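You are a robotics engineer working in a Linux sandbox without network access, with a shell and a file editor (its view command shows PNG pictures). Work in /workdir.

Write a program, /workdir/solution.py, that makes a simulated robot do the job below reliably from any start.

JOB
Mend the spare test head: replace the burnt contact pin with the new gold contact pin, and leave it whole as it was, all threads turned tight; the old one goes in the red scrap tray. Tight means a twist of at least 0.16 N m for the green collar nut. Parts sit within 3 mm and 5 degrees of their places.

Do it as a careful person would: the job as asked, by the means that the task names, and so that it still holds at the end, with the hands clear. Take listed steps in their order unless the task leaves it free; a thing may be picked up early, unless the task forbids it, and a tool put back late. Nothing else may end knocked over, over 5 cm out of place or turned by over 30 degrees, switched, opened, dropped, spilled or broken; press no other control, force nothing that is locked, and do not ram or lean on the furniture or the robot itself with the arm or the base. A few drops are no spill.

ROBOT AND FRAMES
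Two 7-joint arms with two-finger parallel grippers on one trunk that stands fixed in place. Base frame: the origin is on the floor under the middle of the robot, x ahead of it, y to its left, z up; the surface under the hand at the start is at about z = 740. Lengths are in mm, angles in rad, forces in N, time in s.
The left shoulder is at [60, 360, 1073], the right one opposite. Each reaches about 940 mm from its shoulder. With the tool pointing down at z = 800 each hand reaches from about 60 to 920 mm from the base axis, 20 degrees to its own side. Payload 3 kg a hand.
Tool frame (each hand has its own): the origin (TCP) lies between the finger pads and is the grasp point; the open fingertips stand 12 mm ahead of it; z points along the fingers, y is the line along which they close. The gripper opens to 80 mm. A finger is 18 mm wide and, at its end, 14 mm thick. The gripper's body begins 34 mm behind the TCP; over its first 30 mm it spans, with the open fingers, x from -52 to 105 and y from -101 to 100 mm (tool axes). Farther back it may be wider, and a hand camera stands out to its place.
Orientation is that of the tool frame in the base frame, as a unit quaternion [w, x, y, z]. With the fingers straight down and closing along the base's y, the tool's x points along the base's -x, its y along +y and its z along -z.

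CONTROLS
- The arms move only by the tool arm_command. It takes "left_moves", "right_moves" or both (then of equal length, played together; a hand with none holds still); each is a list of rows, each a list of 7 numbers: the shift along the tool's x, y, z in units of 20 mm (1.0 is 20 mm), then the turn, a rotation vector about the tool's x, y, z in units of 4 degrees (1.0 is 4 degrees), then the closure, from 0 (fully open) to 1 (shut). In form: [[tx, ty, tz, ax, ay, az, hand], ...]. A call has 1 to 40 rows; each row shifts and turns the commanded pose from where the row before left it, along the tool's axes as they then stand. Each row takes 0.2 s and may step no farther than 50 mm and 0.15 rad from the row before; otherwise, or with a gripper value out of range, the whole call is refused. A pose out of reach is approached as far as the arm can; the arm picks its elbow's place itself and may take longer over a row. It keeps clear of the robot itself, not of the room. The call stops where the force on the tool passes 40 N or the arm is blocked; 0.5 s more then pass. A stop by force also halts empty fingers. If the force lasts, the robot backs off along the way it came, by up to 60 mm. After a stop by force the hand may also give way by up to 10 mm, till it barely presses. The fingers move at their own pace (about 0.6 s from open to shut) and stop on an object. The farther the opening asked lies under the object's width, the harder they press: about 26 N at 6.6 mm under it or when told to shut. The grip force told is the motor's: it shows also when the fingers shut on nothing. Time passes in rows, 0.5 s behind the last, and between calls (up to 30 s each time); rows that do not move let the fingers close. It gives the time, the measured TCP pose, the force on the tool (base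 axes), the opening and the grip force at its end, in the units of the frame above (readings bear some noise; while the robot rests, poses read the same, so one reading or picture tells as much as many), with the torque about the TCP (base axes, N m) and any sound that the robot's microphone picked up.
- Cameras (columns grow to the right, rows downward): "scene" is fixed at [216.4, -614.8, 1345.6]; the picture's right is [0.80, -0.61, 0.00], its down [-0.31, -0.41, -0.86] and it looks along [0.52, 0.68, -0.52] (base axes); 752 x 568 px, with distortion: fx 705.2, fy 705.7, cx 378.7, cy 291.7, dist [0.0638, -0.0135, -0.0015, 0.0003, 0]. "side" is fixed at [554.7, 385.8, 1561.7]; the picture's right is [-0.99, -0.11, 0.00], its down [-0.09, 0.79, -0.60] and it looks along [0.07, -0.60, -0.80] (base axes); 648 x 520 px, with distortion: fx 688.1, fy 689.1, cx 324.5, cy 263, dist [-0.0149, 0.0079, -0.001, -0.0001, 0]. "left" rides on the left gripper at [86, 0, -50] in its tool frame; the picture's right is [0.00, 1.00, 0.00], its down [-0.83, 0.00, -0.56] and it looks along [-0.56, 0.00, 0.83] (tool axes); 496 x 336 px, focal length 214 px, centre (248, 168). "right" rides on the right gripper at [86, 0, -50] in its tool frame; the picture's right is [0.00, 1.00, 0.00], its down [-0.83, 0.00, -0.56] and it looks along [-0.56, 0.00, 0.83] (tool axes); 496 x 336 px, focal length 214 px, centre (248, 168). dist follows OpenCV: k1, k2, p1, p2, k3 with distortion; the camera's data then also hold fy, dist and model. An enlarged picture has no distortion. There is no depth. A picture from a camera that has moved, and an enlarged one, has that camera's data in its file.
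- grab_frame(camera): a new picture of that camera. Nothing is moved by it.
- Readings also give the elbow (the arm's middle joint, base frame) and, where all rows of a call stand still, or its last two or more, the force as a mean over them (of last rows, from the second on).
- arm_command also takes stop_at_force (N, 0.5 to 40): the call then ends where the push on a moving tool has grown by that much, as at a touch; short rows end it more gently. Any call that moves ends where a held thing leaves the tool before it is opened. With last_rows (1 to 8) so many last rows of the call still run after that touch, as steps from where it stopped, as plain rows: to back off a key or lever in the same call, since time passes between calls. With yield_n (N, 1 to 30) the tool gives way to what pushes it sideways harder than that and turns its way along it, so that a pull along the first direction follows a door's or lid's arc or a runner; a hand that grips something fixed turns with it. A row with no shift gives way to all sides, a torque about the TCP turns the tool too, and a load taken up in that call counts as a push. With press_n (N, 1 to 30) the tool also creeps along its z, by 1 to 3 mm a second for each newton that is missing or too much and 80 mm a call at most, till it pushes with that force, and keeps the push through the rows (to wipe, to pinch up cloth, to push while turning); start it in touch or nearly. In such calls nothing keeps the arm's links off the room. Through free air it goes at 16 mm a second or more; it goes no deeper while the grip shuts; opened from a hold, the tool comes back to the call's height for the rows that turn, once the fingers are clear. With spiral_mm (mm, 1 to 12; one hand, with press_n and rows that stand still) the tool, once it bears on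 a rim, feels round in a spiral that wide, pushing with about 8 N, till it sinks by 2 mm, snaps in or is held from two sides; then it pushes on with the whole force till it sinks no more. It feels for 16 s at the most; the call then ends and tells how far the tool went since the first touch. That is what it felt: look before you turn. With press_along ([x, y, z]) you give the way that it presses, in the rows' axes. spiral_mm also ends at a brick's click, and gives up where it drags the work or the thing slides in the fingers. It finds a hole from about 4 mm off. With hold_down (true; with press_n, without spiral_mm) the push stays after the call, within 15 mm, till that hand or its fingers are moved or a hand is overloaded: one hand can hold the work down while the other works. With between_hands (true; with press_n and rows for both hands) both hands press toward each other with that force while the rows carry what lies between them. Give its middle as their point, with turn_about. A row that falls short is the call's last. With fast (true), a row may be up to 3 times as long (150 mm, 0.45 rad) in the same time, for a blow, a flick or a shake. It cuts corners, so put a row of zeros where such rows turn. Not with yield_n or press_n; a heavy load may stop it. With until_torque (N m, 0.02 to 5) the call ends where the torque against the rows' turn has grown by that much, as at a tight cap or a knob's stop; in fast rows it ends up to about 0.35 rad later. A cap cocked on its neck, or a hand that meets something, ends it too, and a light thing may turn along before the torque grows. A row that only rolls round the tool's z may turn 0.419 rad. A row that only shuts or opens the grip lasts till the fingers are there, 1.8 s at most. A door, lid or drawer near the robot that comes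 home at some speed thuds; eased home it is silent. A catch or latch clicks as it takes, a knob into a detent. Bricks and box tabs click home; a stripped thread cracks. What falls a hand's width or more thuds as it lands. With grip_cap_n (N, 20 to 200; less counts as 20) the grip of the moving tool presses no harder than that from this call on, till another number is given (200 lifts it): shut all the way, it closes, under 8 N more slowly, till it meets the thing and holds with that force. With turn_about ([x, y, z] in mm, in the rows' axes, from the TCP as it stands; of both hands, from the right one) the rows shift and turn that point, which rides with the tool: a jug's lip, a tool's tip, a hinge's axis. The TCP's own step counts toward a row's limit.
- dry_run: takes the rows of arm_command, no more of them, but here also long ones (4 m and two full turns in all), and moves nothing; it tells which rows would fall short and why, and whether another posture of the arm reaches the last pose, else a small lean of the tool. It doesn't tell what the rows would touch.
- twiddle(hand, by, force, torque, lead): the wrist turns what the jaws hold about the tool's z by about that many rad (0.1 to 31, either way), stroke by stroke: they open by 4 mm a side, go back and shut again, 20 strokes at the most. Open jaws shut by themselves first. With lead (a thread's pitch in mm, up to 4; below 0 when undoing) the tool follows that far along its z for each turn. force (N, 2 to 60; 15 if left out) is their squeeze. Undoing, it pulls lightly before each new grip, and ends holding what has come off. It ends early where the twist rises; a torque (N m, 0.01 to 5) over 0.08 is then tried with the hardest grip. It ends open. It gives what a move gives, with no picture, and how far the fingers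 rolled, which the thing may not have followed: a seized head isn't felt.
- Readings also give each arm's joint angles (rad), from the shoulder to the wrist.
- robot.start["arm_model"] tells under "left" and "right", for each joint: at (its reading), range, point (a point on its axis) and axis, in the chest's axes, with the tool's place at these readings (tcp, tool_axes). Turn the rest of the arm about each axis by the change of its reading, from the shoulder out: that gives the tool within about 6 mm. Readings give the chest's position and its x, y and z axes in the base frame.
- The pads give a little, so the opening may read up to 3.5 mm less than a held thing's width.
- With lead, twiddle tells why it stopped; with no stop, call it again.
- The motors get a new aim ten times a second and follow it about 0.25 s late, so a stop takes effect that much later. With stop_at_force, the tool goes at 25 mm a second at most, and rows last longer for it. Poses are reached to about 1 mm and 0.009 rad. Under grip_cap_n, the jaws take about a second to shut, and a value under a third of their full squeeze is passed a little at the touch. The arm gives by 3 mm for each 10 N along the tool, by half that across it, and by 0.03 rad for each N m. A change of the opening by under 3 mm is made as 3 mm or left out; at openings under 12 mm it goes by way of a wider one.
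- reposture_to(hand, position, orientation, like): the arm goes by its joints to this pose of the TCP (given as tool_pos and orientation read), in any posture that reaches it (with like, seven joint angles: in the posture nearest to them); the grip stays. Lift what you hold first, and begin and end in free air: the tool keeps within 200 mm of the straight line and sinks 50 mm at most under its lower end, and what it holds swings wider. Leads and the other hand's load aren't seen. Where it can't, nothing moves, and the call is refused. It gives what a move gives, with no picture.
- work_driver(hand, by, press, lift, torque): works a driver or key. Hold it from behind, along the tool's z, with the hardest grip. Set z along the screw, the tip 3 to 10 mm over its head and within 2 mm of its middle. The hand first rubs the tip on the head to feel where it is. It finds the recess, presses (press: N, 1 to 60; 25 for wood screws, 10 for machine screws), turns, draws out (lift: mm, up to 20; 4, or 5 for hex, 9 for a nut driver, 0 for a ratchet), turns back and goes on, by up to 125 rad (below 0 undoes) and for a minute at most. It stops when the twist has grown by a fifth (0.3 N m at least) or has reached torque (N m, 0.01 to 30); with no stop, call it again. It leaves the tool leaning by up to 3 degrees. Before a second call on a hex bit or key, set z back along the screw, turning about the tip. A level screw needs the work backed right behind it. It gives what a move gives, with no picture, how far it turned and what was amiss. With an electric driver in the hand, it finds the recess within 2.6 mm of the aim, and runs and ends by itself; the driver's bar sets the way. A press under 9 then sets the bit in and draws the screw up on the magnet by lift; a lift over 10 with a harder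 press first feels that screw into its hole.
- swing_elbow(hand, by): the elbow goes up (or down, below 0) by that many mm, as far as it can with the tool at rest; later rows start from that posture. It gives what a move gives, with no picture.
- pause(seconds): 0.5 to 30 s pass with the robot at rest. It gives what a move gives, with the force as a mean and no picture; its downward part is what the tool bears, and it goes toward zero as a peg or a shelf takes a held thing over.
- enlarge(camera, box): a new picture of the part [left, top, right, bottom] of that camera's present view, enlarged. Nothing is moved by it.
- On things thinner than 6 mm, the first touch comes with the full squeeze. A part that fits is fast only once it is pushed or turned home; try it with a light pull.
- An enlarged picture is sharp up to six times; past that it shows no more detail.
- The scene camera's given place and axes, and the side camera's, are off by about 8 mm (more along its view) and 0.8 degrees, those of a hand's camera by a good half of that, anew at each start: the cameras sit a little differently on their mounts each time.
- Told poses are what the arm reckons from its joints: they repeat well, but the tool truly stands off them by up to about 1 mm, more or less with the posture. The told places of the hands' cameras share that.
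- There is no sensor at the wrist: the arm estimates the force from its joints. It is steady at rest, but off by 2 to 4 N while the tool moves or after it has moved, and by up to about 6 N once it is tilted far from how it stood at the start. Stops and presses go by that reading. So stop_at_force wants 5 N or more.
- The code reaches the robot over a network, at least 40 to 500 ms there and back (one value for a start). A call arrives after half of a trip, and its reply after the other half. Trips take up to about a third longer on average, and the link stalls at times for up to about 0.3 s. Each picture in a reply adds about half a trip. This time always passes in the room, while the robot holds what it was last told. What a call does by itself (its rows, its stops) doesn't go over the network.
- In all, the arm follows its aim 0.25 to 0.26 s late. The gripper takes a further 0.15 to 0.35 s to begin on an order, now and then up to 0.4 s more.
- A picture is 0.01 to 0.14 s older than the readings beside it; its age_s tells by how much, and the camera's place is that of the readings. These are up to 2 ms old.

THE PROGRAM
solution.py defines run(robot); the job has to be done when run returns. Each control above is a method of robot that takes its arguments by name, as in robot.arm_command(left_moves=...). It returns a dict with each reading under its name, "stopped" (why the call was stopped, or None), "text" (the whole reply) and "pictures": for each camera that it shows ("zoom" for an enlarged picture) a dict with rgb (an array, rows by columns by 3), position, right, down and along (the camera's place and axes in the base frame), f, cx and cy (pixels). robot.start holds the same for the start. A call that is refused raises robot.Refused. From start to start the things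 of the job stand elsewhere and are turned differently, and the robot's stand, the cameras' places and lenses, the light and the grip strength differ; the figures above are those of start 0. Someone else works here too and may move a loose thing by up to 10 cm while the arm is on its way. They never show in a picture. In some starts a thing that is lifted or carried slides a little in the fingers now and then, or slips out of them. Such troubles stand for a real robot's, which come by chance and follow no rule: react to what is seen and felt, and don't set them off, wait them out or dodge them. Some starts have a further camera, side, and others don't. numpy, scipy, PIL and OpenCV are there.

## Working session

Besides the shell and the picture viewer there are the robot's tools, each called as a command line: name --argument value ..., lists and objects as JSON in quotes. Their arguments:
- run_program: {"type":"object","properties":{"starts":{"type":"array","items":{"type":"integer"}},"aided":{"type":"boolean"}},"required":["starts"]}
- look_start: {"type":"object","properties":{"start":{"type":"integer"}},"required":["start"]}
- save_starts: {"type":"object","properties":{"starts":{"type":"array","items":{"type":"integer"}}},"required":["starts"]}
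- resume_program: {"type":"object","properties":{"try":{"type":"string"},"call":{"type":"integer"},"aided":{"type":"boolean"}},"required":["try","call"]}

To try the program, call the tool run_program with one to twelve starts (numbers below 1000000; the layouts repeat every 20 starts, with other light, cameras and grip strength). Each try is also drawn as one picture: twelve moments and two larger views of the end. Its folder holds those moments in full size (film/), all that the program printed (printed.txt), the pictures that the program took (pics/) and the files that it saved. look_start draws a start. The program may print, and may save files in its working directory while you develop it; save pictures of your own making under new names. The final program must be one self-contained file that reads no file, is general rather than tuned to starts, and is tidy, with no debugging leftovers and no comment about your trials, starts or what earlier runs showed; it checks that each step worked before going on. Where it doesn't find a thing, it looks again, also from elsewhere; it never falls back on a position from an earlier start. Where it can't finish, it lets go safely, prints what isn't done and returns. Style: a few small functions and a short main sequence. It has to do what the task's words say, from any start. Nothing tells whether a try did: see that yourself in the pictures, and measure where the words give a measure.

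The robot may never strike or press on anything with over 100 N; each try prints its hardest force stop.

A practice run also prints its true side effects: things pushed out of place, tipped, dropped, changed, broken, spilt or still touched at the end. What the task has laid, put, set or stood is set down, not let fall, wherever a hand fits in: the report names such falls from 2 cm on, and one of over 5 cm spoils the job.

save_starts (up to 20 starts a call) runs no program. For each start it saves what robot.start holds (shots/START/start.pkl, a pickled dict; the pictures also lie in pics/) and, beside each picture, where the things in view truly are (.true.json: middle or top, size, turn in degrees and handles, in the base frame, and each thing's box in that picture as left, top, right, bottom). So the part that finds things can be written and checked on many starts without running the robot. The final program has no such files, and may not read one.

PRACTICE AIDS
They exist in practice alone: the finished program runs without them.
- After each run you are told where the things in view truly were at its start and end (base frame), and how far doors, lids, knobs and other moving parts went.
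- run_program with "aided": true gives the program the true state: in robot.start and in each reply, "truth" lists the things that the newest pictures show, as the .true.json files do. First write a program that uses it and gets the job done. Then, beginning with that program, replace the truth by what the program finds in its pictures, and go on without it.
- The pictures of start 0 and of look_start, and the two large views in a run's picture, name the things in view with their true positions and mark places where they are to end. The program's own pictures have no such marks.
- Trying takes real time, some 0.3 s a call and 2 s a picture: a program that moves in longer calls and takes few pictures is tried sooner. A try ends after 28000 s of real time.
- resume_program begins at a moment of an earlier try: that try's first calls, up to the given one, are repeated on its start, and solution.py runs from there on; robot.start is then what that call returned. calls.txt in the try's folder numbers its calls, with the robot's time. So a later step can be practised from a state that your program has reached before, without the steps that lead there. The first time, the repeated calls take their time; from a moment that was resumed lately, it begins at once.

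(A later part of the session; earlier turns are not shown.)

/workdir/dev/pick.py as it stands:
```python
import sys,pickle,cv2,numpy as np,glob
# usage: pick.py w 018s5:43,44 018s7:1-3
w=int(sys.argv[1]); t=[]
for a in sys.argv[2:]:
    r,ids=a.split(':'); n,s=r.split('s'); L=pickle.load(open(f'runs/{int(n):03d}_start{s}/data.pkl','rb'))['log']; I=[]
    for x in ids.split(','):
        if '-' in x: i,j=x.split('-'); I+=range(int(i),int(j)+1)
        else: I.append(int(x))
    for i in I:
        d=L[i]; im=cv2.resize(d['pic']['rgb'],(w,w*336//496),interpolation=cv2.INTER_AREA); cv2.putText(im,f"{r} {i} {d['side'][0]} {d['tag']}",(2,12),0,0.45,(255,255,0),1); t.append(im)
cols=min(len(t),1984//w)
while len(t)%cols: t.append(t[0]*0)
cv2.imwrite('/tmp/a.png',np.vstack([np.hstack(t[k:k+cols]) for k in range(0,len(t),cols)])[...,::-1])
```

run_program --starts '[15,2,7,11,13,16]' --aided true

```text
start 15: the program ran to its end; ended at 877 s after 385 calls; force stops 0; side effects: none; picture: runs/044_start15/film.png
truly, at the start (base frame, mm): gold contact pin middle [821.0, 285.0, 775.0], turned -78.0 degrees; steel nose sleeve middle [700.0, 90.0, 817.0], turned -90.0 degrees; green collar nut middle [700.0, 90.0, 803.0], turned -90.0 degrees; burnt contact pin middle [700.0, 90.0, 817.0], turned -90.0 degrees; red scrap tray top [710.0, -130.0, 744.0], turned -90.0 degrees; red scrap tray middle [710.0, -130.0, 752.0], turned -90.0 degrees
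truly, at the end (base frame, mm): gold contact pin middle [700.0, 90.0, 817.0], turned 162.0 degrees; white pin insulator middle [700.0, 90.0, 815.0], turned -141.0 degrees; steel nose sleeve middle [700.0, 90.0, 817.0], turned -96.0 degrees; green collar nut middle [700.0, 90.0, 803.0], turned 72.0 degrees; burnt contact pin middle [710.0, -129.0, 750.0], turned -90.0 degrees; red scrap tray top [710.0, -130.0, 744.0], turned -90.0 degrees
The test head is mended.

start 2: the program ran to its end; ended at 801 s after 334 calls; force stops 0; side effects: none; picture: runs/044_start2/film.png
truly, at the start (base frame, mm): gold contact pin middle [661.0, 107.0, 775.0], turned -129.0 degrees; steel nose sleeve middle [600.0, -10.0, 817.0], turned -90.0 degrees; green collar nut middle [600.0, -10.0, 803.0], turned -90.0 degrees; burnt contact pin middle [600.0, -10.0, 817.0], turned -90.0 degrees; red scrap tray top [610.0, -230.0, 744.0], turned -90.0 degrees; red scrap tray middle [610.0, -230.0, 752.0], turned -90.0 degrees; spare pin block middle [675.0, 124.0, 750.0], turned -129.0 degrees; leaflet middle [831.0, -282.0, 873.0], turned -93.0 degrees
truly, at the end (base frame, mm): gold contact pin middle [600.0, -10.0, 817.0], turned 43.0 degrees; white pin insulator middle [600.0, -10.0, 815.0], turned -88.0 degrees; steel nose sleeve middle [600.0, -10.0, 817.0], turned -90.0 degrees; green collar nut middle [600.0, -10.0, 803.0], turned 78.0 degrees; burnt contact pin middle [609.0, -232.0, 750.0], turned -89.0 degrees; red scrap tray top [610.0, -230.0, 744.0], turned -90.0 degrees
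The test head is mended.

start 7: the program ran to its end; ended at 524 s after 230 calls; force stops 0; side effects: contact pin on the floor; picture: runs/044_start7/film.png
truly, at the start (base frame, mm): gold contact pin middle [605.0, 168.0, 775.0], turned -102.0 degrees; steel nose sleeve middle [700.0, 40.0, 817.0], turned -90.0 degrees; green collar nut middle [700.0, 40.0, 803.0], turned -90.0 degrees; burnt contact pin middle [700.0, 40.0, 817.0], turned -90.0 degrees; red scrap tray top [710.0, -180.0, 744.0], turned -90.0 degrees; red scrap tray middle [710.0, -180.0, 752.0], turned -90.0 degrees; leaflet middle [906.0, -143.0, 873.0], turned -81.0 degrees; spare pin block middle [609.0, 189.0, 750.0], turned -102.0 degrees
truly, at the end (base frame, mm): gold contact pin middle [450.0, 86.0, 6.0], turned -78.0 degrees; white pin insulator middle [554.0, 96.0, 753.0], turned -86.0 degrees; steel nose sleeve middle [604.0, -57.0, 755.0], turned -90.0 degrees; green collar nut middle [597.0, 27.0, 749.0], turned 75.0 degrees; burnt contact pin middle [713.0, -183.0, 750.0], turned -87.0 degrees; red scrap tray top [710.0, -180.0, 744.0], turned -90.0 degrees
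Stopped: ON THE FLOOR. Not done: fit the gold pin, fit the insulator, fit the nose sleeve,

start 11: the program ran to its end; ended at 914 s after 354 calls; force stops 0; side effects: none; picture: runs/044_start11/film.png
truly, at the start (base frame, mm): gold contact pin middle [529.0, 319.0, 775.0], turned -120.0 degrees; steel nose sleeve middle [550.0, 90.0, 817.0], turned -90.0 degrees; green collar nut middle [550.0, 90.0, 803.0], turned -90.0 degrees; burnt contact pin middle [550.0, 90.0, 817.0], turned -90.0 degrees; red scrap tray top [560.0, -130.0, 744.0], turned -90.0 degrees; leaflet middle [777.0, -142.0, 873.0], turned -86.0 degrees; red scrap tray middle [560.0, -130.0, 752.0], turned -90.0 degrees; spare pin block middle [540.0, 338.0, 750.0], turned -120.0 degrees
truly, at the end (base frame, mm): gold contact pin middle [550.0, 90.0, 817.0], turned 100.0 degrees; white pin insulator middle [550.0, 90.0, 815.0], turned -91.0 degrees; steel nose sleeve middle [550.0, 90.0, 817.0], turned -90.0 degrees; green collar nut middle [550.0, 90.0, 803.0], turned 74.0 degrees; burnt contact pin middle [566.0, -122.0, 750.0], turned -90.0 degrees; red scrap tray top [560.0, -130.0, 744.0], turned -90.0 degrees; spare pin block middle [540.0, 339.0, 750.0], turned -121.0 degrees
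The test head is mended.

start 13: the program ran to its end; ended at 859 s after 346 calls; force stops 0; side effects: none; picture: runs/044_start13/film.png
truly, at the start (base frame, mm): gold contact pin middle [646.0, 274.0, 775.0], turned -59.0 degrees; steel nose sleeve middle [550.0, 90.0, 817.0], turned -90.0 degrees; green collar nut middle [550.0, 90.0, 803.0], turned -90.0 degrees; burnt contact pin middle [550.0, 90.0, 817.0], turned -90.0 degrees; red scrap tray top [560.0, -130.0, 744.0], turned -90.0 degrees; leaflet middle [808.0, -50.0, 873.0], turned -86.0 degrees; spare pin block middle [635.0, 293.0, 750.0], turned -59.0 degrees; red scrap tray middle [560.0, -130.0, 752.0], turned -90.0 degrees
truly, at the end (base frame, mm): gold contact pin middle [550.0, 90.0, 817.0], turned -116.0 degrees; white pin insulator middle [550.0, 90.0, 815.0], turned -92.0 degrees; steel nose sleeve middle [550.0, 90.0, 817.0], turned -90.0 degrees; green collar nut middle [550.0, 90.0, 803.0], turned 97.0 degrees; burnt contact pin middle [562.0, -137.0, 750.0], turned -88.0 degrees; red scrap tray top [560.0, -130.0, 744.0], turned -90.0 degrees; spare pin block middle [635.0, 294.0, 750.0], turned -58.0 degrees
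The test head is mended.

start 16: the program ran to its end; ended at 806 s after 317 calls; force stops 0; side effects: none; picture: runs/044_start16/film.png
truly, at the start (base frame, mm): gold contact pin middle [495.0, 47.0, 775.0], turned -118.0 degrees; steel nose sleeve middle [600.0, -60.0, 817.0], turned -90.0 degrees; green collar nut middle [600.0, -60.0, 803.0], turned -90.0 degrees; burnt contact pin middle [600.0, -60.0, 817.0], turned -90.0 degrees; red scrap tray top [610.0, -280.0, 744.0], turned -90.0 degrees; leaflet middle [774.0, -305.0, 873.0], turned -89.0 degrees; red scrap tray middle [610.0, -280.0, 752.0], turned -90.0 degrees; spare pin block middle [506.0, 66.0, 750.0], turned -118.0 degrees
truly, at the end (base frame, mm): gold contact pin middle [600.0, -60.0, 817.0], turned -3.0 degrees; white pin insulator middle [600.0, -60.0, 815.0], turned -97.0 degrees; steel nose sleeve middle [600.0, -60.0, 817.0], turned -90.0 degrees; green collar nut middle [600.0, -60.0, 803.0], turned 74.0 degrees; burnt contact pin middle [613.0, -281.0, 750.0], turned -91.0 degrees; red scrap tray top [610.0, -280.0, 744.0], turned -90.0 degrees; red scrap tray middle [610.0, -280.0, 752.0], turned -90.0 degrees
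The test head is mended.
```

```bash
cd /workdir; for d in runs/044_start*; do echo "== $d"; grep -A7 "TIP" $d/log.txt | cut -c1-200; grep -E "Trying|Stopped" $d/log.txt; done
```

```text
== runs/044_start11
  TIP 26
Trying again: the gold pin hangs askew in the fingers.
 510.8 #61 lower gold pin: [375.6  98.9 745.9] tool [-90.  -55.2]
 521.8 #64 changes gold pin: [-173.   29.]*10 [-173.    1.]*18 [-165.   53.] [-193.   45.] [-17. 229.] [-165.  -23.]
 538.8 #67 scan gold pin: [376. 120. 750.] cpu 8 -> 0.57 mid [377.3 110.6 746.5] tilt 88.9 | err [0.3 0.6 0.5] true tilt 90 0.56/87 0.38/50 0.34/112
 538.8 #67 seek gold pin: mid [377.3 110.6 746.5] tilt 88.9 | err [0.3 0.6 0.5] true tilt 90
 548.8 #68 plan gold pin: right grasp [377.3 110.1 757.1] [89.3 30. ] touch 0 spot [550.2  90.2 788.3] n 1 lee 0 dry 12
      ** truth gold contact pin [377.0, 110.0, 746.0] -> [360.0, 43.0, 746.0] tilt 90
Trying again: the gold pin hangs askew in the fingers.
Trying again: the gold pin has moved.
== runs/044_start13
  TIP 27
Trying again: the gold pin hangs askew in the fingers.
 522.4 #68 lower gold pin: [444.7 164.9 745.9] tool [ 59.7 -54.9]
 534.5 #71 changes gold pin: [-114.   57.]*8 [-102.   81.]*19 [-130.   37.] [-106.   29.] [-258. -243.] [-130.   77.]*23
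 545.4 #74 scan gold pin: [436. 148. 750.] cpu 8 -> 0.60 mid [439.  155.3 746.3] tilt 90.6 | err [-0.   0.3  0.3] true tilt 90 0.35/88 0.32/46 0.28/132
 545.4 #74 seek gold pin: mid [439.  155.3 746.3] tilt 90.6 | err [-0.   0.3  0.3] true tilt 90
      dry left hand would fall short: row 9, 10 (row 9: joint 5 at its end (1 is at the shoulder); short by 57.0 mm and 
 555.2 #75 plan gold pin: left grasp [439.3 155.7 757.3] [ 59.5 -30. ] touch 0 spot [549.9  90.7 788.3] n 1 lee 0 dry 13
Trying again: the collar nut slipped from the grip.
Trying again: the gold pin hangs askew in the fingers.
== runs/044_start15
  TIP 19
Trying again: the gold pin hangs askew in the fingers.
      ** truth gold contact pin [599.0, 158.0, 760.0] -> [596.0, 157.0, 746.0] tilt 90
 450.5 #62 lower gold pin: [596.  156.4 745.9] tool [-149.7  -54.7]
 461.1 #65 changes gold pin: [-98.  71.]*5 [-118.   55.]*21 [-78.  87.] [-90.  47.]*24 [-126.   31.] [-126.   79.]*26
 470.7 #68 scan gold pin: [600. 160. 750.] cpu 8 -> 0.73 mid [593.9 156.5 746.9] tilt 89.8 | err [-2.1 -0.5  0.9] true tilt 90 0.40/78 0.34/91 0.30/76
 470.7 #68 seek gold pin: mid [593.9 156.5 746.9] tilt 89.8 | err [-2.1 -0.5  0.9] true tilt 90
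 479.7 #69 plan gold pin: left grasp [593.5 156.2 757.9] [30.6 30. ] touch 0 spot [698.3  89.2 788.3] n 1 lee 0 dry 12
Trying again: the insulator slipped from the grip.
Trying again: the gold pin hangs askew in the fingers.
Trying again: the nose sleeve slipped from the grip.
Trying again: the collar nut slipped from the grip.
== runs/044_start16
  TIP 27
Trying again: the gold pin hangs askew in the fingers.
 450.6 #55 lower gold pin: [ 445.  -140.3  745.9] tool [-120.1  -55.3]
 461.6 #58 changes gold pin: [-144.  -65.]*9 [-160.  -85.]*16 [-136.  -41.] [-164.  -49.]*27 [-136.  -93.]*25 [-116.  -57.]
 478.5 #61 scan gold pin: [ 456. -124.  750.] cpu 8 -> 0.72 mid [ 450.8 -131.4  746. ] tilt 89.8 | err [ 0.8 -0.4  0. ] true tilt 90 0.39/84 0.35/93 0.27/44
 478.5 #61 seek gold pin: mid [ 450.8 -131.4  746. ] tilt 89.8 | err [ 0.8 -0.4  0. ] true tilt 90
 488.4 #62 plan gold pin: right grasp [ 450.5 -131.8  757. ] [59.4 30. ] touch 0 spot [600.9 -59.8 788.3] n 1 lee 0 dry 12
 494.6 #63 confirm gold pin: True [0.71] mid [ 450.4 -131.1  746. ] tilt 89.8 | err [ 0.4 -0.1  0. ] true tilt 90
Trying again: the gold pin hangs askew in the fingers.
== runs/044_start2
  TIP 21
Trying again: the gold pin hangs askew in the fingers.
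      ** truth gold contact pin [424.0, 25.0, 759.0] -> [422.0, 23.0, 746.0] tilt 90
 464.2 #61 lower gold pin: [424.   20.  745.9] tool [-90.  -55.3]
 474.2 #64 changes gold pin: [-176.   41.]*9 [-176.   13.]*19 [-184.   65.] [-168.  -11.] [-200.   33.]*22 [-156.   57.]
 484.5 #67 scan gold pin: [424.  32. 750.] cpu 8 -> 0.71 mid [422.6  23.8 745.7] tilt 89.6 | err [ 0.6  0.8 -0.3] true tilt 90 0.71/89 0.34/58 0.33/108
 484.5 #67 seek gold pin: mid [422.6  23.8 745.7] tilt 89.6 | err [ 0.6  0.8 -0.3] true tilt 90
 499.6 #68 plan gold pin: right grasp [422.6  23.3 756.6] [90. 30.] touch 0 spot [599.8  -9.6 788.3] n 1 lee 0 dry 12
Trying again: the gold pin hangs askew in the fingers.
== runs/044_start7
  TIP 22
Trying again: the gold pin hangs askew in the fingers.
      ** truth gold contact pin [536.0, -26.0, 758.0] -> [533.0, -30.0, 746.0] tilt 90
 453.9 #61 lower gold pin: [536.  -29.7 745.9] tool [-89.9 -55.1]
 463.6 #64 changes gold pin: [-168.  -60.]*10 [-168.  -88.]*18 [-160.  -36.] [-252. -212.] [-252. -240.] [-144.  -68.]*23
 478.3 #67 scan gold pin: [532. -20. 750.] cpu 7 -> 0.73 mid [532.4 -28.9 747. ] tilt 89.7 | err [-0.6  1.1  1. ] true tilt 90 0.36/54 0.36/73 0.31/112
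 478.3 #67 seek gold pin: mid [532.4 -28.9 747. ] tilt 89.7 | err [-0.6  1.1  1. ] true tilt 90
      dry right hand would fall short: row 13, 14 (row 13: the arm is stretched; short by 1.0 mm and 0.052 rad; another 
Trying again: the gold pin hangs askew in the fingers.
Trying again: the gold pin has moved.
Stopped: ON THE FLOOR. Not done: fit the gold pin, fit the insulator, fit the nose sleeve, tighten the collar nut.
```

```bash
cd /workdir && sed -n '/TIP/,$p' runs/044_start7/log.txt | cut -c1-260; python dev/pick.py 490 44s7:61-71
```

```text
  TIP 22
Trying again: the gold pin hangs askew in the fingers.
      ** truth gold contact pin [536.0, -26.0, 758.0] -> [533.0, -30.0, 746.0] tilt 90
 453.9 #61 lower gold pin: [536.  -29.7 745.9] tool [-89.9 -55.1]
 463.6 #64 changes gold pin: [-168.  -60.]*10 [-168.  -88.]*18 [-160.  -36.] [-252. -212.] [-252. -240.] [-144.  -68.]*23
 478.3 #67 scan gold pin: [532. -20. 750.] cpu 7 -> 0.73 mid [532.4 -28.9 747. ] tilt 89.7 | err [-0.6  1.1  1. ] true tilt 90 0.36/54 0.36/73 0.31/112
 478.3 #67 seek gold pin: mid [532.4 -28.9 747. ] tilt 89.7 | err [-0.6  1.1  1. ] true tilt 90
      dry right hand would fall short: row 13, 14 (row 13: the arm is stretched; short by 1.0 mm and 0.052 rad; another 
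      dry right hand would fall short: row 12, 13, 14, 15 (row 12: the arm is stretched; short by 1.0 mm and 0.262 rad; 
      dry right hand would fall short: row 14, 15 (row 14: the arm is stretched; short by 1.0 mm and 0.384 rad; another 
 487.2 #68 plan gold pin: right grasp [532.4 -29.4 758. ] [270.2 -30. ] touch 0 spot [699.3  41.  788.3] n 1 lee 0 dry 15
      ** truth gold contact pin [533.0, -30.0, 746.0] -> [449.0, 36.0, 746.0] tilt 90
      ** truth gold contact pin [449.0, 36.0, 746.0] -> [432.0, 36.0, 660.0] tilt 86
 498.7 #69 confirm gold pin: False [0.0] mid [532.4 -28.9 747. ] tilt 89.7 | err [100.4 -64.9  87. ] true tilt 86
Trying again: the gold pin has moved.
      ** truth gold contact pin [432.0, 36.0, 660.0] -> [450.0, 86.0, 6.0] tilt 90
 519.6 #72 changes gold pin: [-267. -245.] [-243. -213.] [-95. 127.] [29. 11.] [-271. -213.] [-83. -85.]
Stopped: ON THE FLOOR. Not done: fit the gold pin, fit the insulator, fit the nose sleeve, tighten the collar nut.
```

View /tmp/a.png

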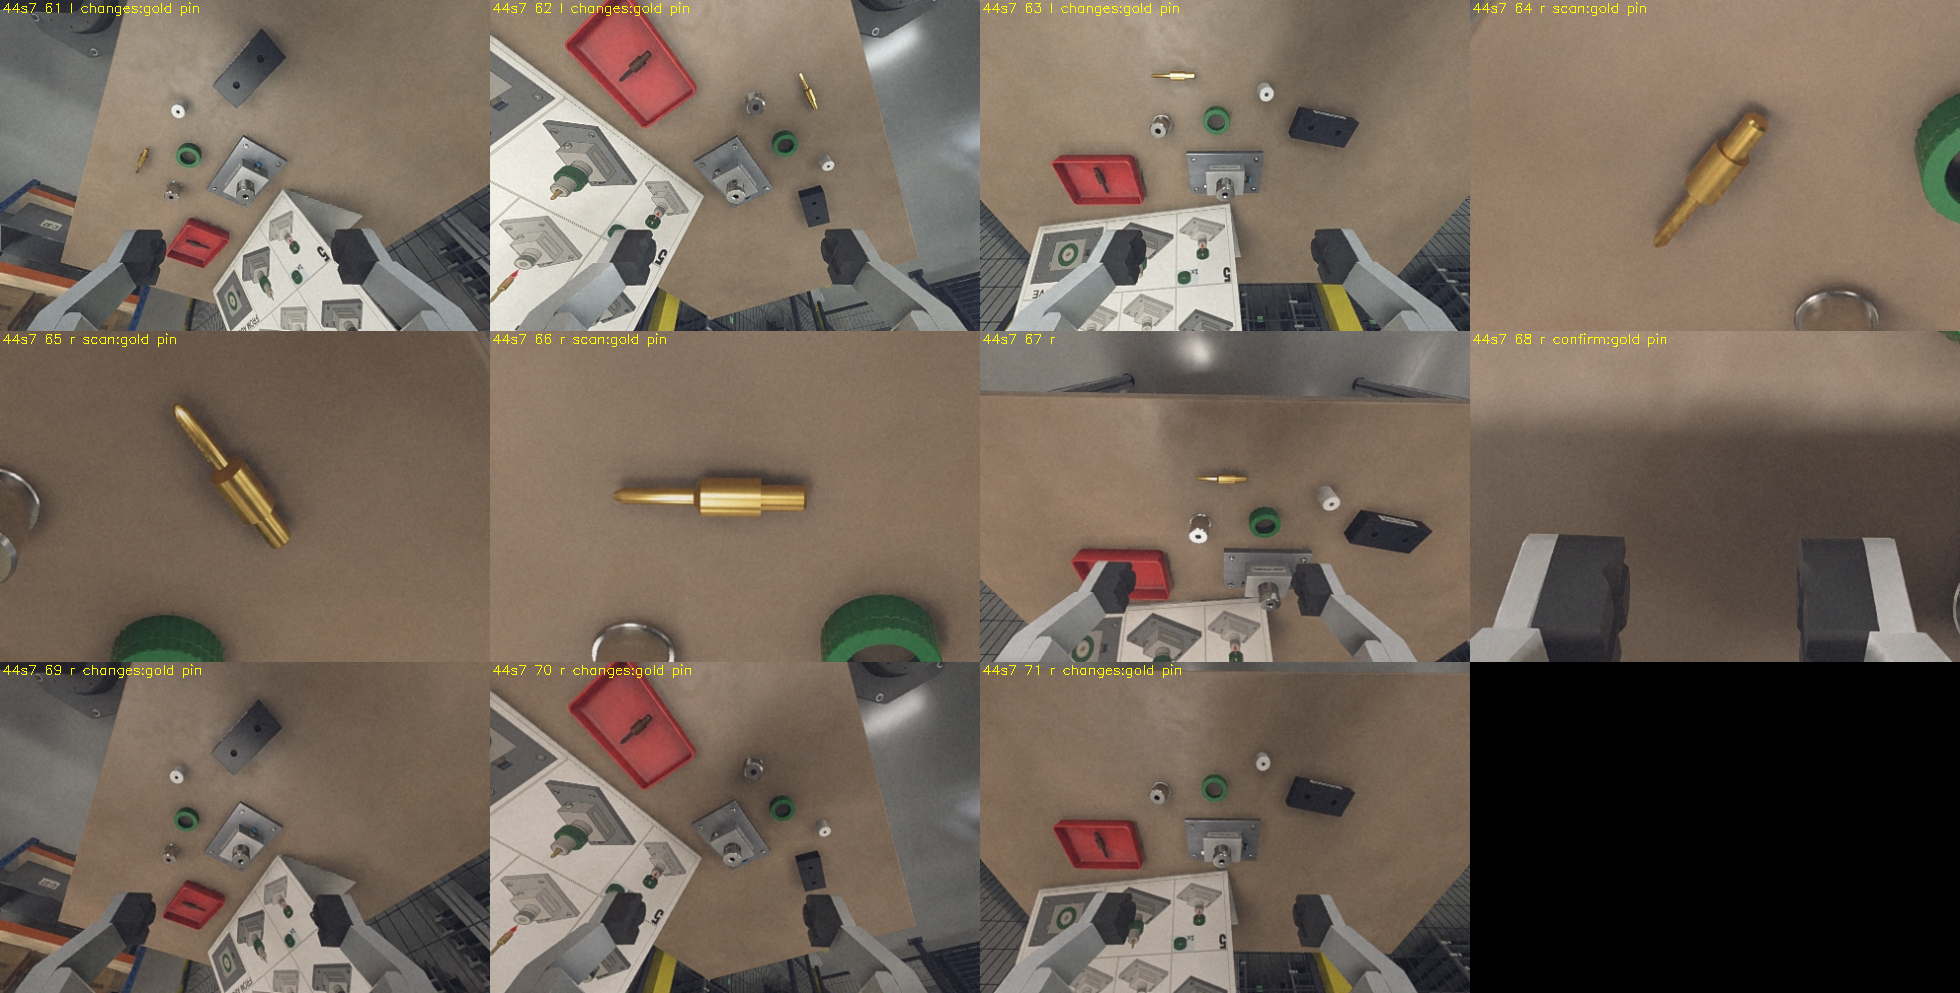

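```bash
cd /workdir && cp dev/core.py dev/core_v6.py && cp dev/core.py solution.py && md5sum solution.py && awk 'length>115' solution.py | wc -l
```

```text
996dcdfd0ac7029178a6a0e9d9acdc56  solution.py
0
```

run_program --starts '[200,201,202,203,204,205,206,207,208,209,210,211]'

```text
start 200: the program ran to its end; ended at 659 s after 285 calls; force stops 0; side effects: none; picture: runs/045_start200/film.png
truly, at the start (base frame, mm): gold contact pin middle [613.0, 59.0, 775.0], turned -109.0 degrees; steel nose sleeve middle [700.0, -10.0, 817.0], turned -90.0 degrees; green collar nut middle [700.0, -10.0, 803.0], turned -90.0 degrees; burnt contact pin middle [700.0, -10.0, 817.0], turned -90.0 degrees; red scrap tray top [710.0, -230.0, 744.0], turned -90.0 degrees; spare pin block middle [620.0, 80.0, 750.0], turned -109.0 degrees; red scrap tray middle [710.0, -230.0, 752.0], turned -90.0 degrees
truly, at the end (base frame, mm): gold contact pin middle [700.0, -10.0, 817.0], turned -110.0 degrees; white pin insulator middle [700.0, -10.0, 815.0], turned -89.0 degrees; steel nose sleeve middle [700.0, -10.0, 817.0], turned -90.0 degrees; green collar nut middle [700.0, -10.0, 803.0], turned 121.0 degrees; burnt contact pin middle [713.0, -222.0, 750.0], turned -92.0 degrees; red scrap tray top [710.0, -230.0, 744.0], turned -90.0 degrees
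The test head is mended.

start 201: the program ran to its end; ended at 730 s after 295 calls; force stops 0; side effects: none; picture: runs/045_start201/film.png
truly, at the start (base frame, mm): gold contact pin middle [687.0, 71.0, 775.0], turned -98.0 degrees; steel nose sleeve middle [650.0, -60.0, 817.0], turned -90.0 degrees; green collar nut middle [650.0, -60.0, 803.0], turned -90.0 degrees; burnt contact pin middle [650.0, -60.0, 817.0], turned -90.0 degrees; red scrap tray top [660.0, -280.0, 744.0], turned -90.0 degrees; spare pin block middle [690.0, 93.0, 750.0], turned -98.0 degrees; red scrap tray middle [660.0, -280.0, 752.0], turned -90.0 degrees; leaflet middle [871.0, -329.0, 873.0], turned -97.0 degrees
truly, at the end (base frame, mm): gold contact pin middle [650.0, -60.0, 817.0], turned -98.0 degrees; white pin insulator middle [650.0, -60.0, 815.0], turned -60.0 degrees; steel nose sleeve middle [650.0, -60.0, 817.0], turned -90.0 degrees; green collar nut middle [650.0, -60.0, 803.0], turned 74.0 degrees; burnt contact pin middle [662.0, -279.0, 750.0], turned -89.0 degrees; red scrap tray top [660.0, -280.0, 744.0], turned -90.0 degrees
Trying again: the insulator has moved.
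The test head is mended.

start 202: the program ran to its end; ended at 716 s after 282 calls; force stops 0; side effects: none; picture: runs/045_start202/film.png
truly, at the start (base frame, mm): gold contact pin middle [661.0, 107.0, 775.0], turned -129.0 degrees; steel nose sleeve middle [600.0, -10.0, 817.0], turned -90.0 degrees; green collar nut middle [600.0, -10.0, 803.0], turned -90.0 degrees; burnt contact pin middle [600.0, -10.0, 817.0], turned -90.0 degrees; red scrap tray top [610.0, -230.0, 744.0], turned -90.0 degrees; red scrap tray middle [610.0, -230.0, 752.0], turned -90.0 degrees; leaflet middle [831.0, -282.0, 873.0], turned -93.0 degrees; spare pin block middle [675.0, 124.0, 750.0], turned -129.0 degrees
truly, at the end (base frame, mm): gold contact pin middle [600.0, -10.0, 817.0], turned -123.0 degrees; white pin insulator middle [600.0, -10.0, 815.0], turned -89.0 degrees; steel nose sleeve middle [600.0, -10.0, 817.0], turned -90.0 degrees; green collar nut middle [600.0, -10.0, 803.0], turned 79.0 degrees; burnt contact pin middle [614.0, -226.0, 750.0], turned -90.0 degrees; red scrap tray top [610.0, -230.0, 744.0], turned -90.0 degrees
The test head is mended.

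start 203: the program ran to its end; ended at 718 s after 328 calls; force stops 0; side effects: none; picture: runs/045_start203/film.png
truly, at the start (base frame, mm): gold contact pin middle [516.0, 255.0, 775.0], turned -83.0 degrees; steel nose sleeve middle [550.0, 40.0, 817.0], turned -90.0 degrees; green collar nut middle [550.0, 40.0, 803.0], turned -90.0 degrees; burnt contact pin middle [550.0, 40.0, 817.0], turned -90.0 degrees; red scrap tray top [560.0, -180.0, 744.0], turned -90.0 degrees; red scrap tray middle [560.0, -180.0, 752.0], turned -90.0 degrees; leaflet middle [773.0, -111.0, 873.0], turned -85.0 degrees; spare pin block middle [513.0, 277.0, 750.0], turned -83.0 degrees
truly, at the end (base frame, mm): gold contact pin middle [550.0, 40.0, 817.0], turned -81.0 degrees; white pin insulator middle [551.0, 40.0, 815.0], turned -58.0 degrees; steel nose sleeve middle [550.0, 40.0, 817.0], turned -90.0 degrees; green collar nut middle [550.0, 40.0, 803.0], turned 89.0 degrees; burnt contact pin middle [561.0, -177.0, 750.0], turned -91.0 degrees; red scrap tray top [560.0, -180.0, 744.0], turned -90.0 degrees; spare pin block middle [513.0, 276.0, 750.0], turned -83.0 degrees
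Trying again: the insulator slipped from the grip.
Trying again: the insulator has moved.
Trying again: the insulator slipped from the grip.
The test head is mended.

start 204: the program ran to its end; ended at 690 s after 302 calls; force stops 0; side effects: none; picture: runs/045_start204/film.png
truly, at the start (base frame, mm): gold contact pin middle [630.0, 319.0, 775.0], turned -109.0 degrees; steel nose sleeve middle [600.0, 90.0, 817.0], turned -90.0 degrees; green collar nut middle [600.0, 90.0, 803.0], turned -90.0 degrees; burnt contact pin middle [600.0, 90.0, 817.0], turned -90.0 degrees; red scrap tray top [610.0, -130.0, 744.0], turned -90.0 degrees; red scrap tray middle [610.0, -130.0, 752.0], turned -90.0 degrees; leaflet middle [798.0, -150.0, 873.0], turned -85.0 degrees; spare pin block middle [638.0, 339.0, 750.0], turned -109.0 degrees
truly, at the end (base frame, mm): gold contact pin middle [600.0, 90.0, 817.0], turned -107.0 degrees; white pin insulator middle [600.0, 90.0, 815.0], turned -107.0 degrees; steel nose sleeve middle [600.0, 90.0, 817.0], turned -90.0 degrees; green collar nut middle [600.0, 90.0, 803.0], turned 117.0 degrees; burnt contact pin middle [614.0, -128.0, 750.0], turned -90.0 degrees; red scrap tray top [610.0, -130.0, 744.0], turned -90.0 degrees; spare pin block middle [638.0, 339.0, 750.0], turned -109.0 degrees
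Trying again: the insulator slipped from the grip.
The test head is mended.

start 205: the program ran to its end; ended at 628 s after 276 calls; force stops 0; side effects: none; picture: runs/045_start205/film.png
truly, at the start (base frame, mm): gold contact pin middle [578.0, 158.0, 775.0], turned -120.0 degrees; steel nose sleeve middle [600.0, 40.0, 817.0], turned -90.0 degrees; green collar nut middle [600.0, 40.0, 803.0], turned -90.0 degrees; burnt contact pin middle [600.0, 40.0, 817.0], turned -90.0 degrees; red scrap tray top [610.0, -180.0, 744.0], turned -90.0 degrees; spare pin block middle [590.0, 177.0, 750.0], turned -120.0 degrees; red scrap tray middle [610.0, -180.0, 752.0], turned -90.0 degrees
truly, at the end (base frame, mm): gold contact pin middle [600.0, 40.0, 817.0], turned -120.0 degrees; white pin insulator middle [600.0, 40.0, 815.0], turned -90.0 degrees; steel nose sleeve middle [600.0, 40.0, 817.0], turned -90.0 degrees; green collar nut middle [600.0, 40.0, 803.0], turned 89.0 degrees; burnt contact pin middle [612.0, -177.0, 750.0], turned -90.0 degrees; red scrap tray top [610.0, -180.0, 744.0], turned -90.0 degrees
The test head is mended.

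start 206: the program ran to its end; ended at 626 s after 276 calls; force stops 0; side effects: none; picture: runs/045_start206/film.png
truly, at the start (base frame, mm): gold contact pin middle [769.0, 120.0, 775.0], turned -72.0 degrees; steel nose sleeve middle [750.0, -60.0, 817.0], turned -90.0 degrees; green collar nut middle [750.0, -60.0, 803.0], turned -90.0 degrees; burnt contact pin middle [750.0, -60.0, 817.0], turned -90.0 degrees; red scrap tray top [760.0, -280.0, 744.0], turned -90.0 degrees; spare pin block middle [763.0, 141.0, 750.0], turned -72.0 degrees
truly, at the end (base frame, mm): gold contact pin middle [750.0, -60.0, 817.0], turned -74.0 degrees; white pin insulator middle [750.0, -60.0, 815.0], turned -93.0 degrees; steel nose sleeve middle [750.0, -60.0, 817.0], turned -91.0 degrees; green collar nut middle [750.0, -60.0, 803.0], turned 88.0 degrees; burnt contact pin middle [764.0, -279.0, 750.0], turned -150.0 degrees; red scrap tray top [760.0, -280.0, 744.0], turned -90.0 degrees
The test head is mended.

start 207: the program ran to its end; ended at 771 s after 288 calls; force stops 0; side effects: none; picture: runs/045_start207/film.png
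truly, at the start (base frame, mm): gold contact pin middle [605.0, 168.0, 775.0], turned -102.0 degrees; steel nose sleeve middle [700.0, 40.0, 817.0], turned -90.0 degrees; green collar nut middle [700.0, 40.0, 803.0], turned -90.0 degrees; burnt contact pin middle [700.0, 40.0, 817.0], turned -90.0 degrees; red scrap tray top [710.0, -180.0, 744.0], turned -90.0 degrees; red scrap tray middle [710.0, -180.0, 752.0], turned -90.0 degrees; spare pin block middle [609.0, 189.0, 750.0], turned -102.0 degrees; leaflet middle [906.0, -143.0, 873.0], turned -81.0 degrees
truly, at the end (base frame, mm): gold contact pin middle [700.0, 40.0, 817.0], turned -103.0 degrees; white pin insulator middle [700.0, 40.0, 815.0], turned -94.0 degrees; steel nose sleeve middle [700.0, 40.0, 817.0], turned -90.0 degrees; green collar nut middle [700.0, 40.0, 803.0], turned 87.0 degrees; burnt contact pin middle [715.0, -181.0, 750.0], turned -89.0 degrees; red scrap tray top [710.0, -180.0, 744.0], turned -90.0 degrees
The test head is mended.

start 208: the program ran to its end; ended at 666 s after 276 calls; force stops 0; side effects: none; picture: runs/045_start208/film.png
truly, at the start (base frame, mm): gold contact pin middle [541.0, 311.0, 775.0], turned -114.0 degrees; steel nose sleeve middle [600.0, 90.0, 817.0], turned -90.0 degrees; green collar nut middle [600.0, 90.0, 803.0], turned -90.0 degrees; burnt contact pin middle [600.0, 90.0, 817.0], turned -90.0 degrees; red scrap tray top [610.0, -130.0, 744.0], turned -90.0 degrees; spare pin block middle [550.0, 331.0, 750.0], turned -114.0 degrees; red scrap tray middle [610.0, -130.0, 752.0], turned -90.0 degrees; leaflet middle [835.0, -86.0, 873.0], turned -74.0 degrees
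truly, at the end (base frame, mm): gold contact pin middle [600.0, 90.0, 817.0], turned -117.0 degrees; white pin insulator middle [600.0, 90.0, 815.0], turned -89.0 degrees; steel nose sleeve middle [600.0, 90.0, 817.0], turned -91.0 degrees; green collar nut middle [600.0, 90.0, 803.0], turned 74.0 degrees; burnt contact pin middle [615.0, -127.0, 750.0], turned -90.0 degrees; red scrap tray top [610.0, -130.0, 744.0], turned -90.0 degrees; spare pin block middle [551.0, 330.0, 750.0], turned -114.0 degrees
The test head is mended.

start 209: the program ran to its end; ended at 798 s after 354 calls; force stops 0; side effects: none; picture: runs/045_start209/film.png
truly, at the start (base frame, mm): gold contact pin middle [806.0, 114.0, 775.0], turned -63.0 degrees; steel nose sleeve middle [650.0, -60.0, 817.0], turned -90.0 degrees; green collar nut middle [650.0, -60.0, 803.0], turned -90.0 degrees; burnt contact pin middle [650.0, -60.0, 817.0], turned -90.0 degrees; red scrap tray top [660.0, -280.0, 744.0], turned -90.0 degrees; red scrap tray middle [660.0, -280.0, 752.0], turned -90.0 degrees; spare pin block middle [796.0, 133.0, 750.0], turned -63.0 degrees; leaflet middle [863.0, -267.0, 873.0], turned -99.0 degrees
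truly, at the end (base frame, mm): gold contact pin middle [650.0, -60.0, 817.0], turned -63.0 degrees; white pin insulator middle [650.0, -60.0, 815.0], turned -90.0 degrees; steel nose sleeve middle [650.0, -60.0, 817.0], turned 83.0 degrees; green collar nut middle [650.0, -60.0, 803.0], turned 82.0 degrees; burnt contact pin middle [663.0, -269.0, 750.0], turned -94.0 degrees; red scrap tray top [660.0, -280.0, 744.0], turned -90.0 degrees
Trying again: the nose sleeve slipped from the grip.
Trying again: the fingers did not get around the nose sleeve.
The test head is mended.

start 210: the program ran to its end; ended at 718 s after 307 calls; force stops 0; side effects: none; picture: runs/045_start210/film.png
truly, at the start (base frame, mm): gold contact pin middle [530.0, 156.0, 775.0], turned -128.0 degrees; steel nose sleeve middle [600.0, -60.0, 817.0], turned -90.0 degrees; green collar nut middle [600.0, -60.0, 803.0], turned -90.0 degrees; burnt contact pin middle [600.0, -60.0, 817.0], turned -90.0 degrees; red scrap tray top [610.0, -280.0, 744.0], turned -90.0 degrees; spare pin block middle [544.0, 173.0, 750.0], turned -128.0 degrees; leaflet middle [803.0, -287.0, 873.0], turned -95.0 degrees; red scrap tray middle [610.0, -280.0, 752.0], turned -90.0 degrees
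truly, at the end (base frame, mm): gold contact pin middle [600.0, -60.0, 817.0], turned -127.0 degrees; white pin insulator middle [600.0, -61.0, 815.0], turned -91.0 degrees; steel nose sleeve middle [600.0, -60.0, 817.0], turned -121.0 degrees; green collar nut middle [600.0, -60.0, 803.0], turned 74.0 degrees; burnt contact pin middle [615.0, -286.0, 750.0], turned -87.0 degrees; red scrap tray top [610.0, -280.0, 744.0], turned -90.0 degrees; red scrap tray middle [610.0, -280.0, 752.0], turned -90.0 degrees
Trying again: the nose sleeve has moved.
The test head is mended.

start 211: the program ran to its end; ended at 705 s after 302 calls; force stops 0; side effects: none; picture: runs/045_start211/film.png
truly, at the start (base frame, mm): gold contact pin middle [529.0, 319.0, 775.0], turned -120.0 degrees; steel nose sleeve middle [550.0, 90.0, 817.0], turned -90.0 degrees; green collar nut middle [550.0, 90.0, 803.0], turned -90.0 degrees; burnt contact pin middle [550.0, 90.0, 817.0], turned -90.0 degrees; red scrap tray top [560.0, -130.0, 744.0], turned -90.0 degrees; red scrap tray middle [560.0, -130.0, 752.0], turned -90.0 degrees; leaflet middle [776.0, -142.0, 873.0], turned -86.0 degrees; spare pin block middle [540.0, 338.0, 750.0], turned -120.0 degrees
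truly, at the end (base frame, mm): gold contact pin middle [550.0, 90.0, 817.0], turned -121.0 degrees; white pin insulator middle [550.0, 90.0, 815.0], turned -91.0 degrees; steel nose sleeve middle [550.0, 90.0, 817.0], turned -90.0 degrees; green collar nut middle [550.0, 90.0, 803.0], turned 89.0 degrees; burnt contact pin middle [564.0, -131.0, 750.0], turned -90.0 degrees; red scrap tray top [560.0, -130.0, 744.0], turned -90.0 degrees; spare pin block middle [540.0, 338.0, 750.0], turned -121.0 degrees
Trying again: the burnt pin slipped from the grip.
The test head is mended.
```

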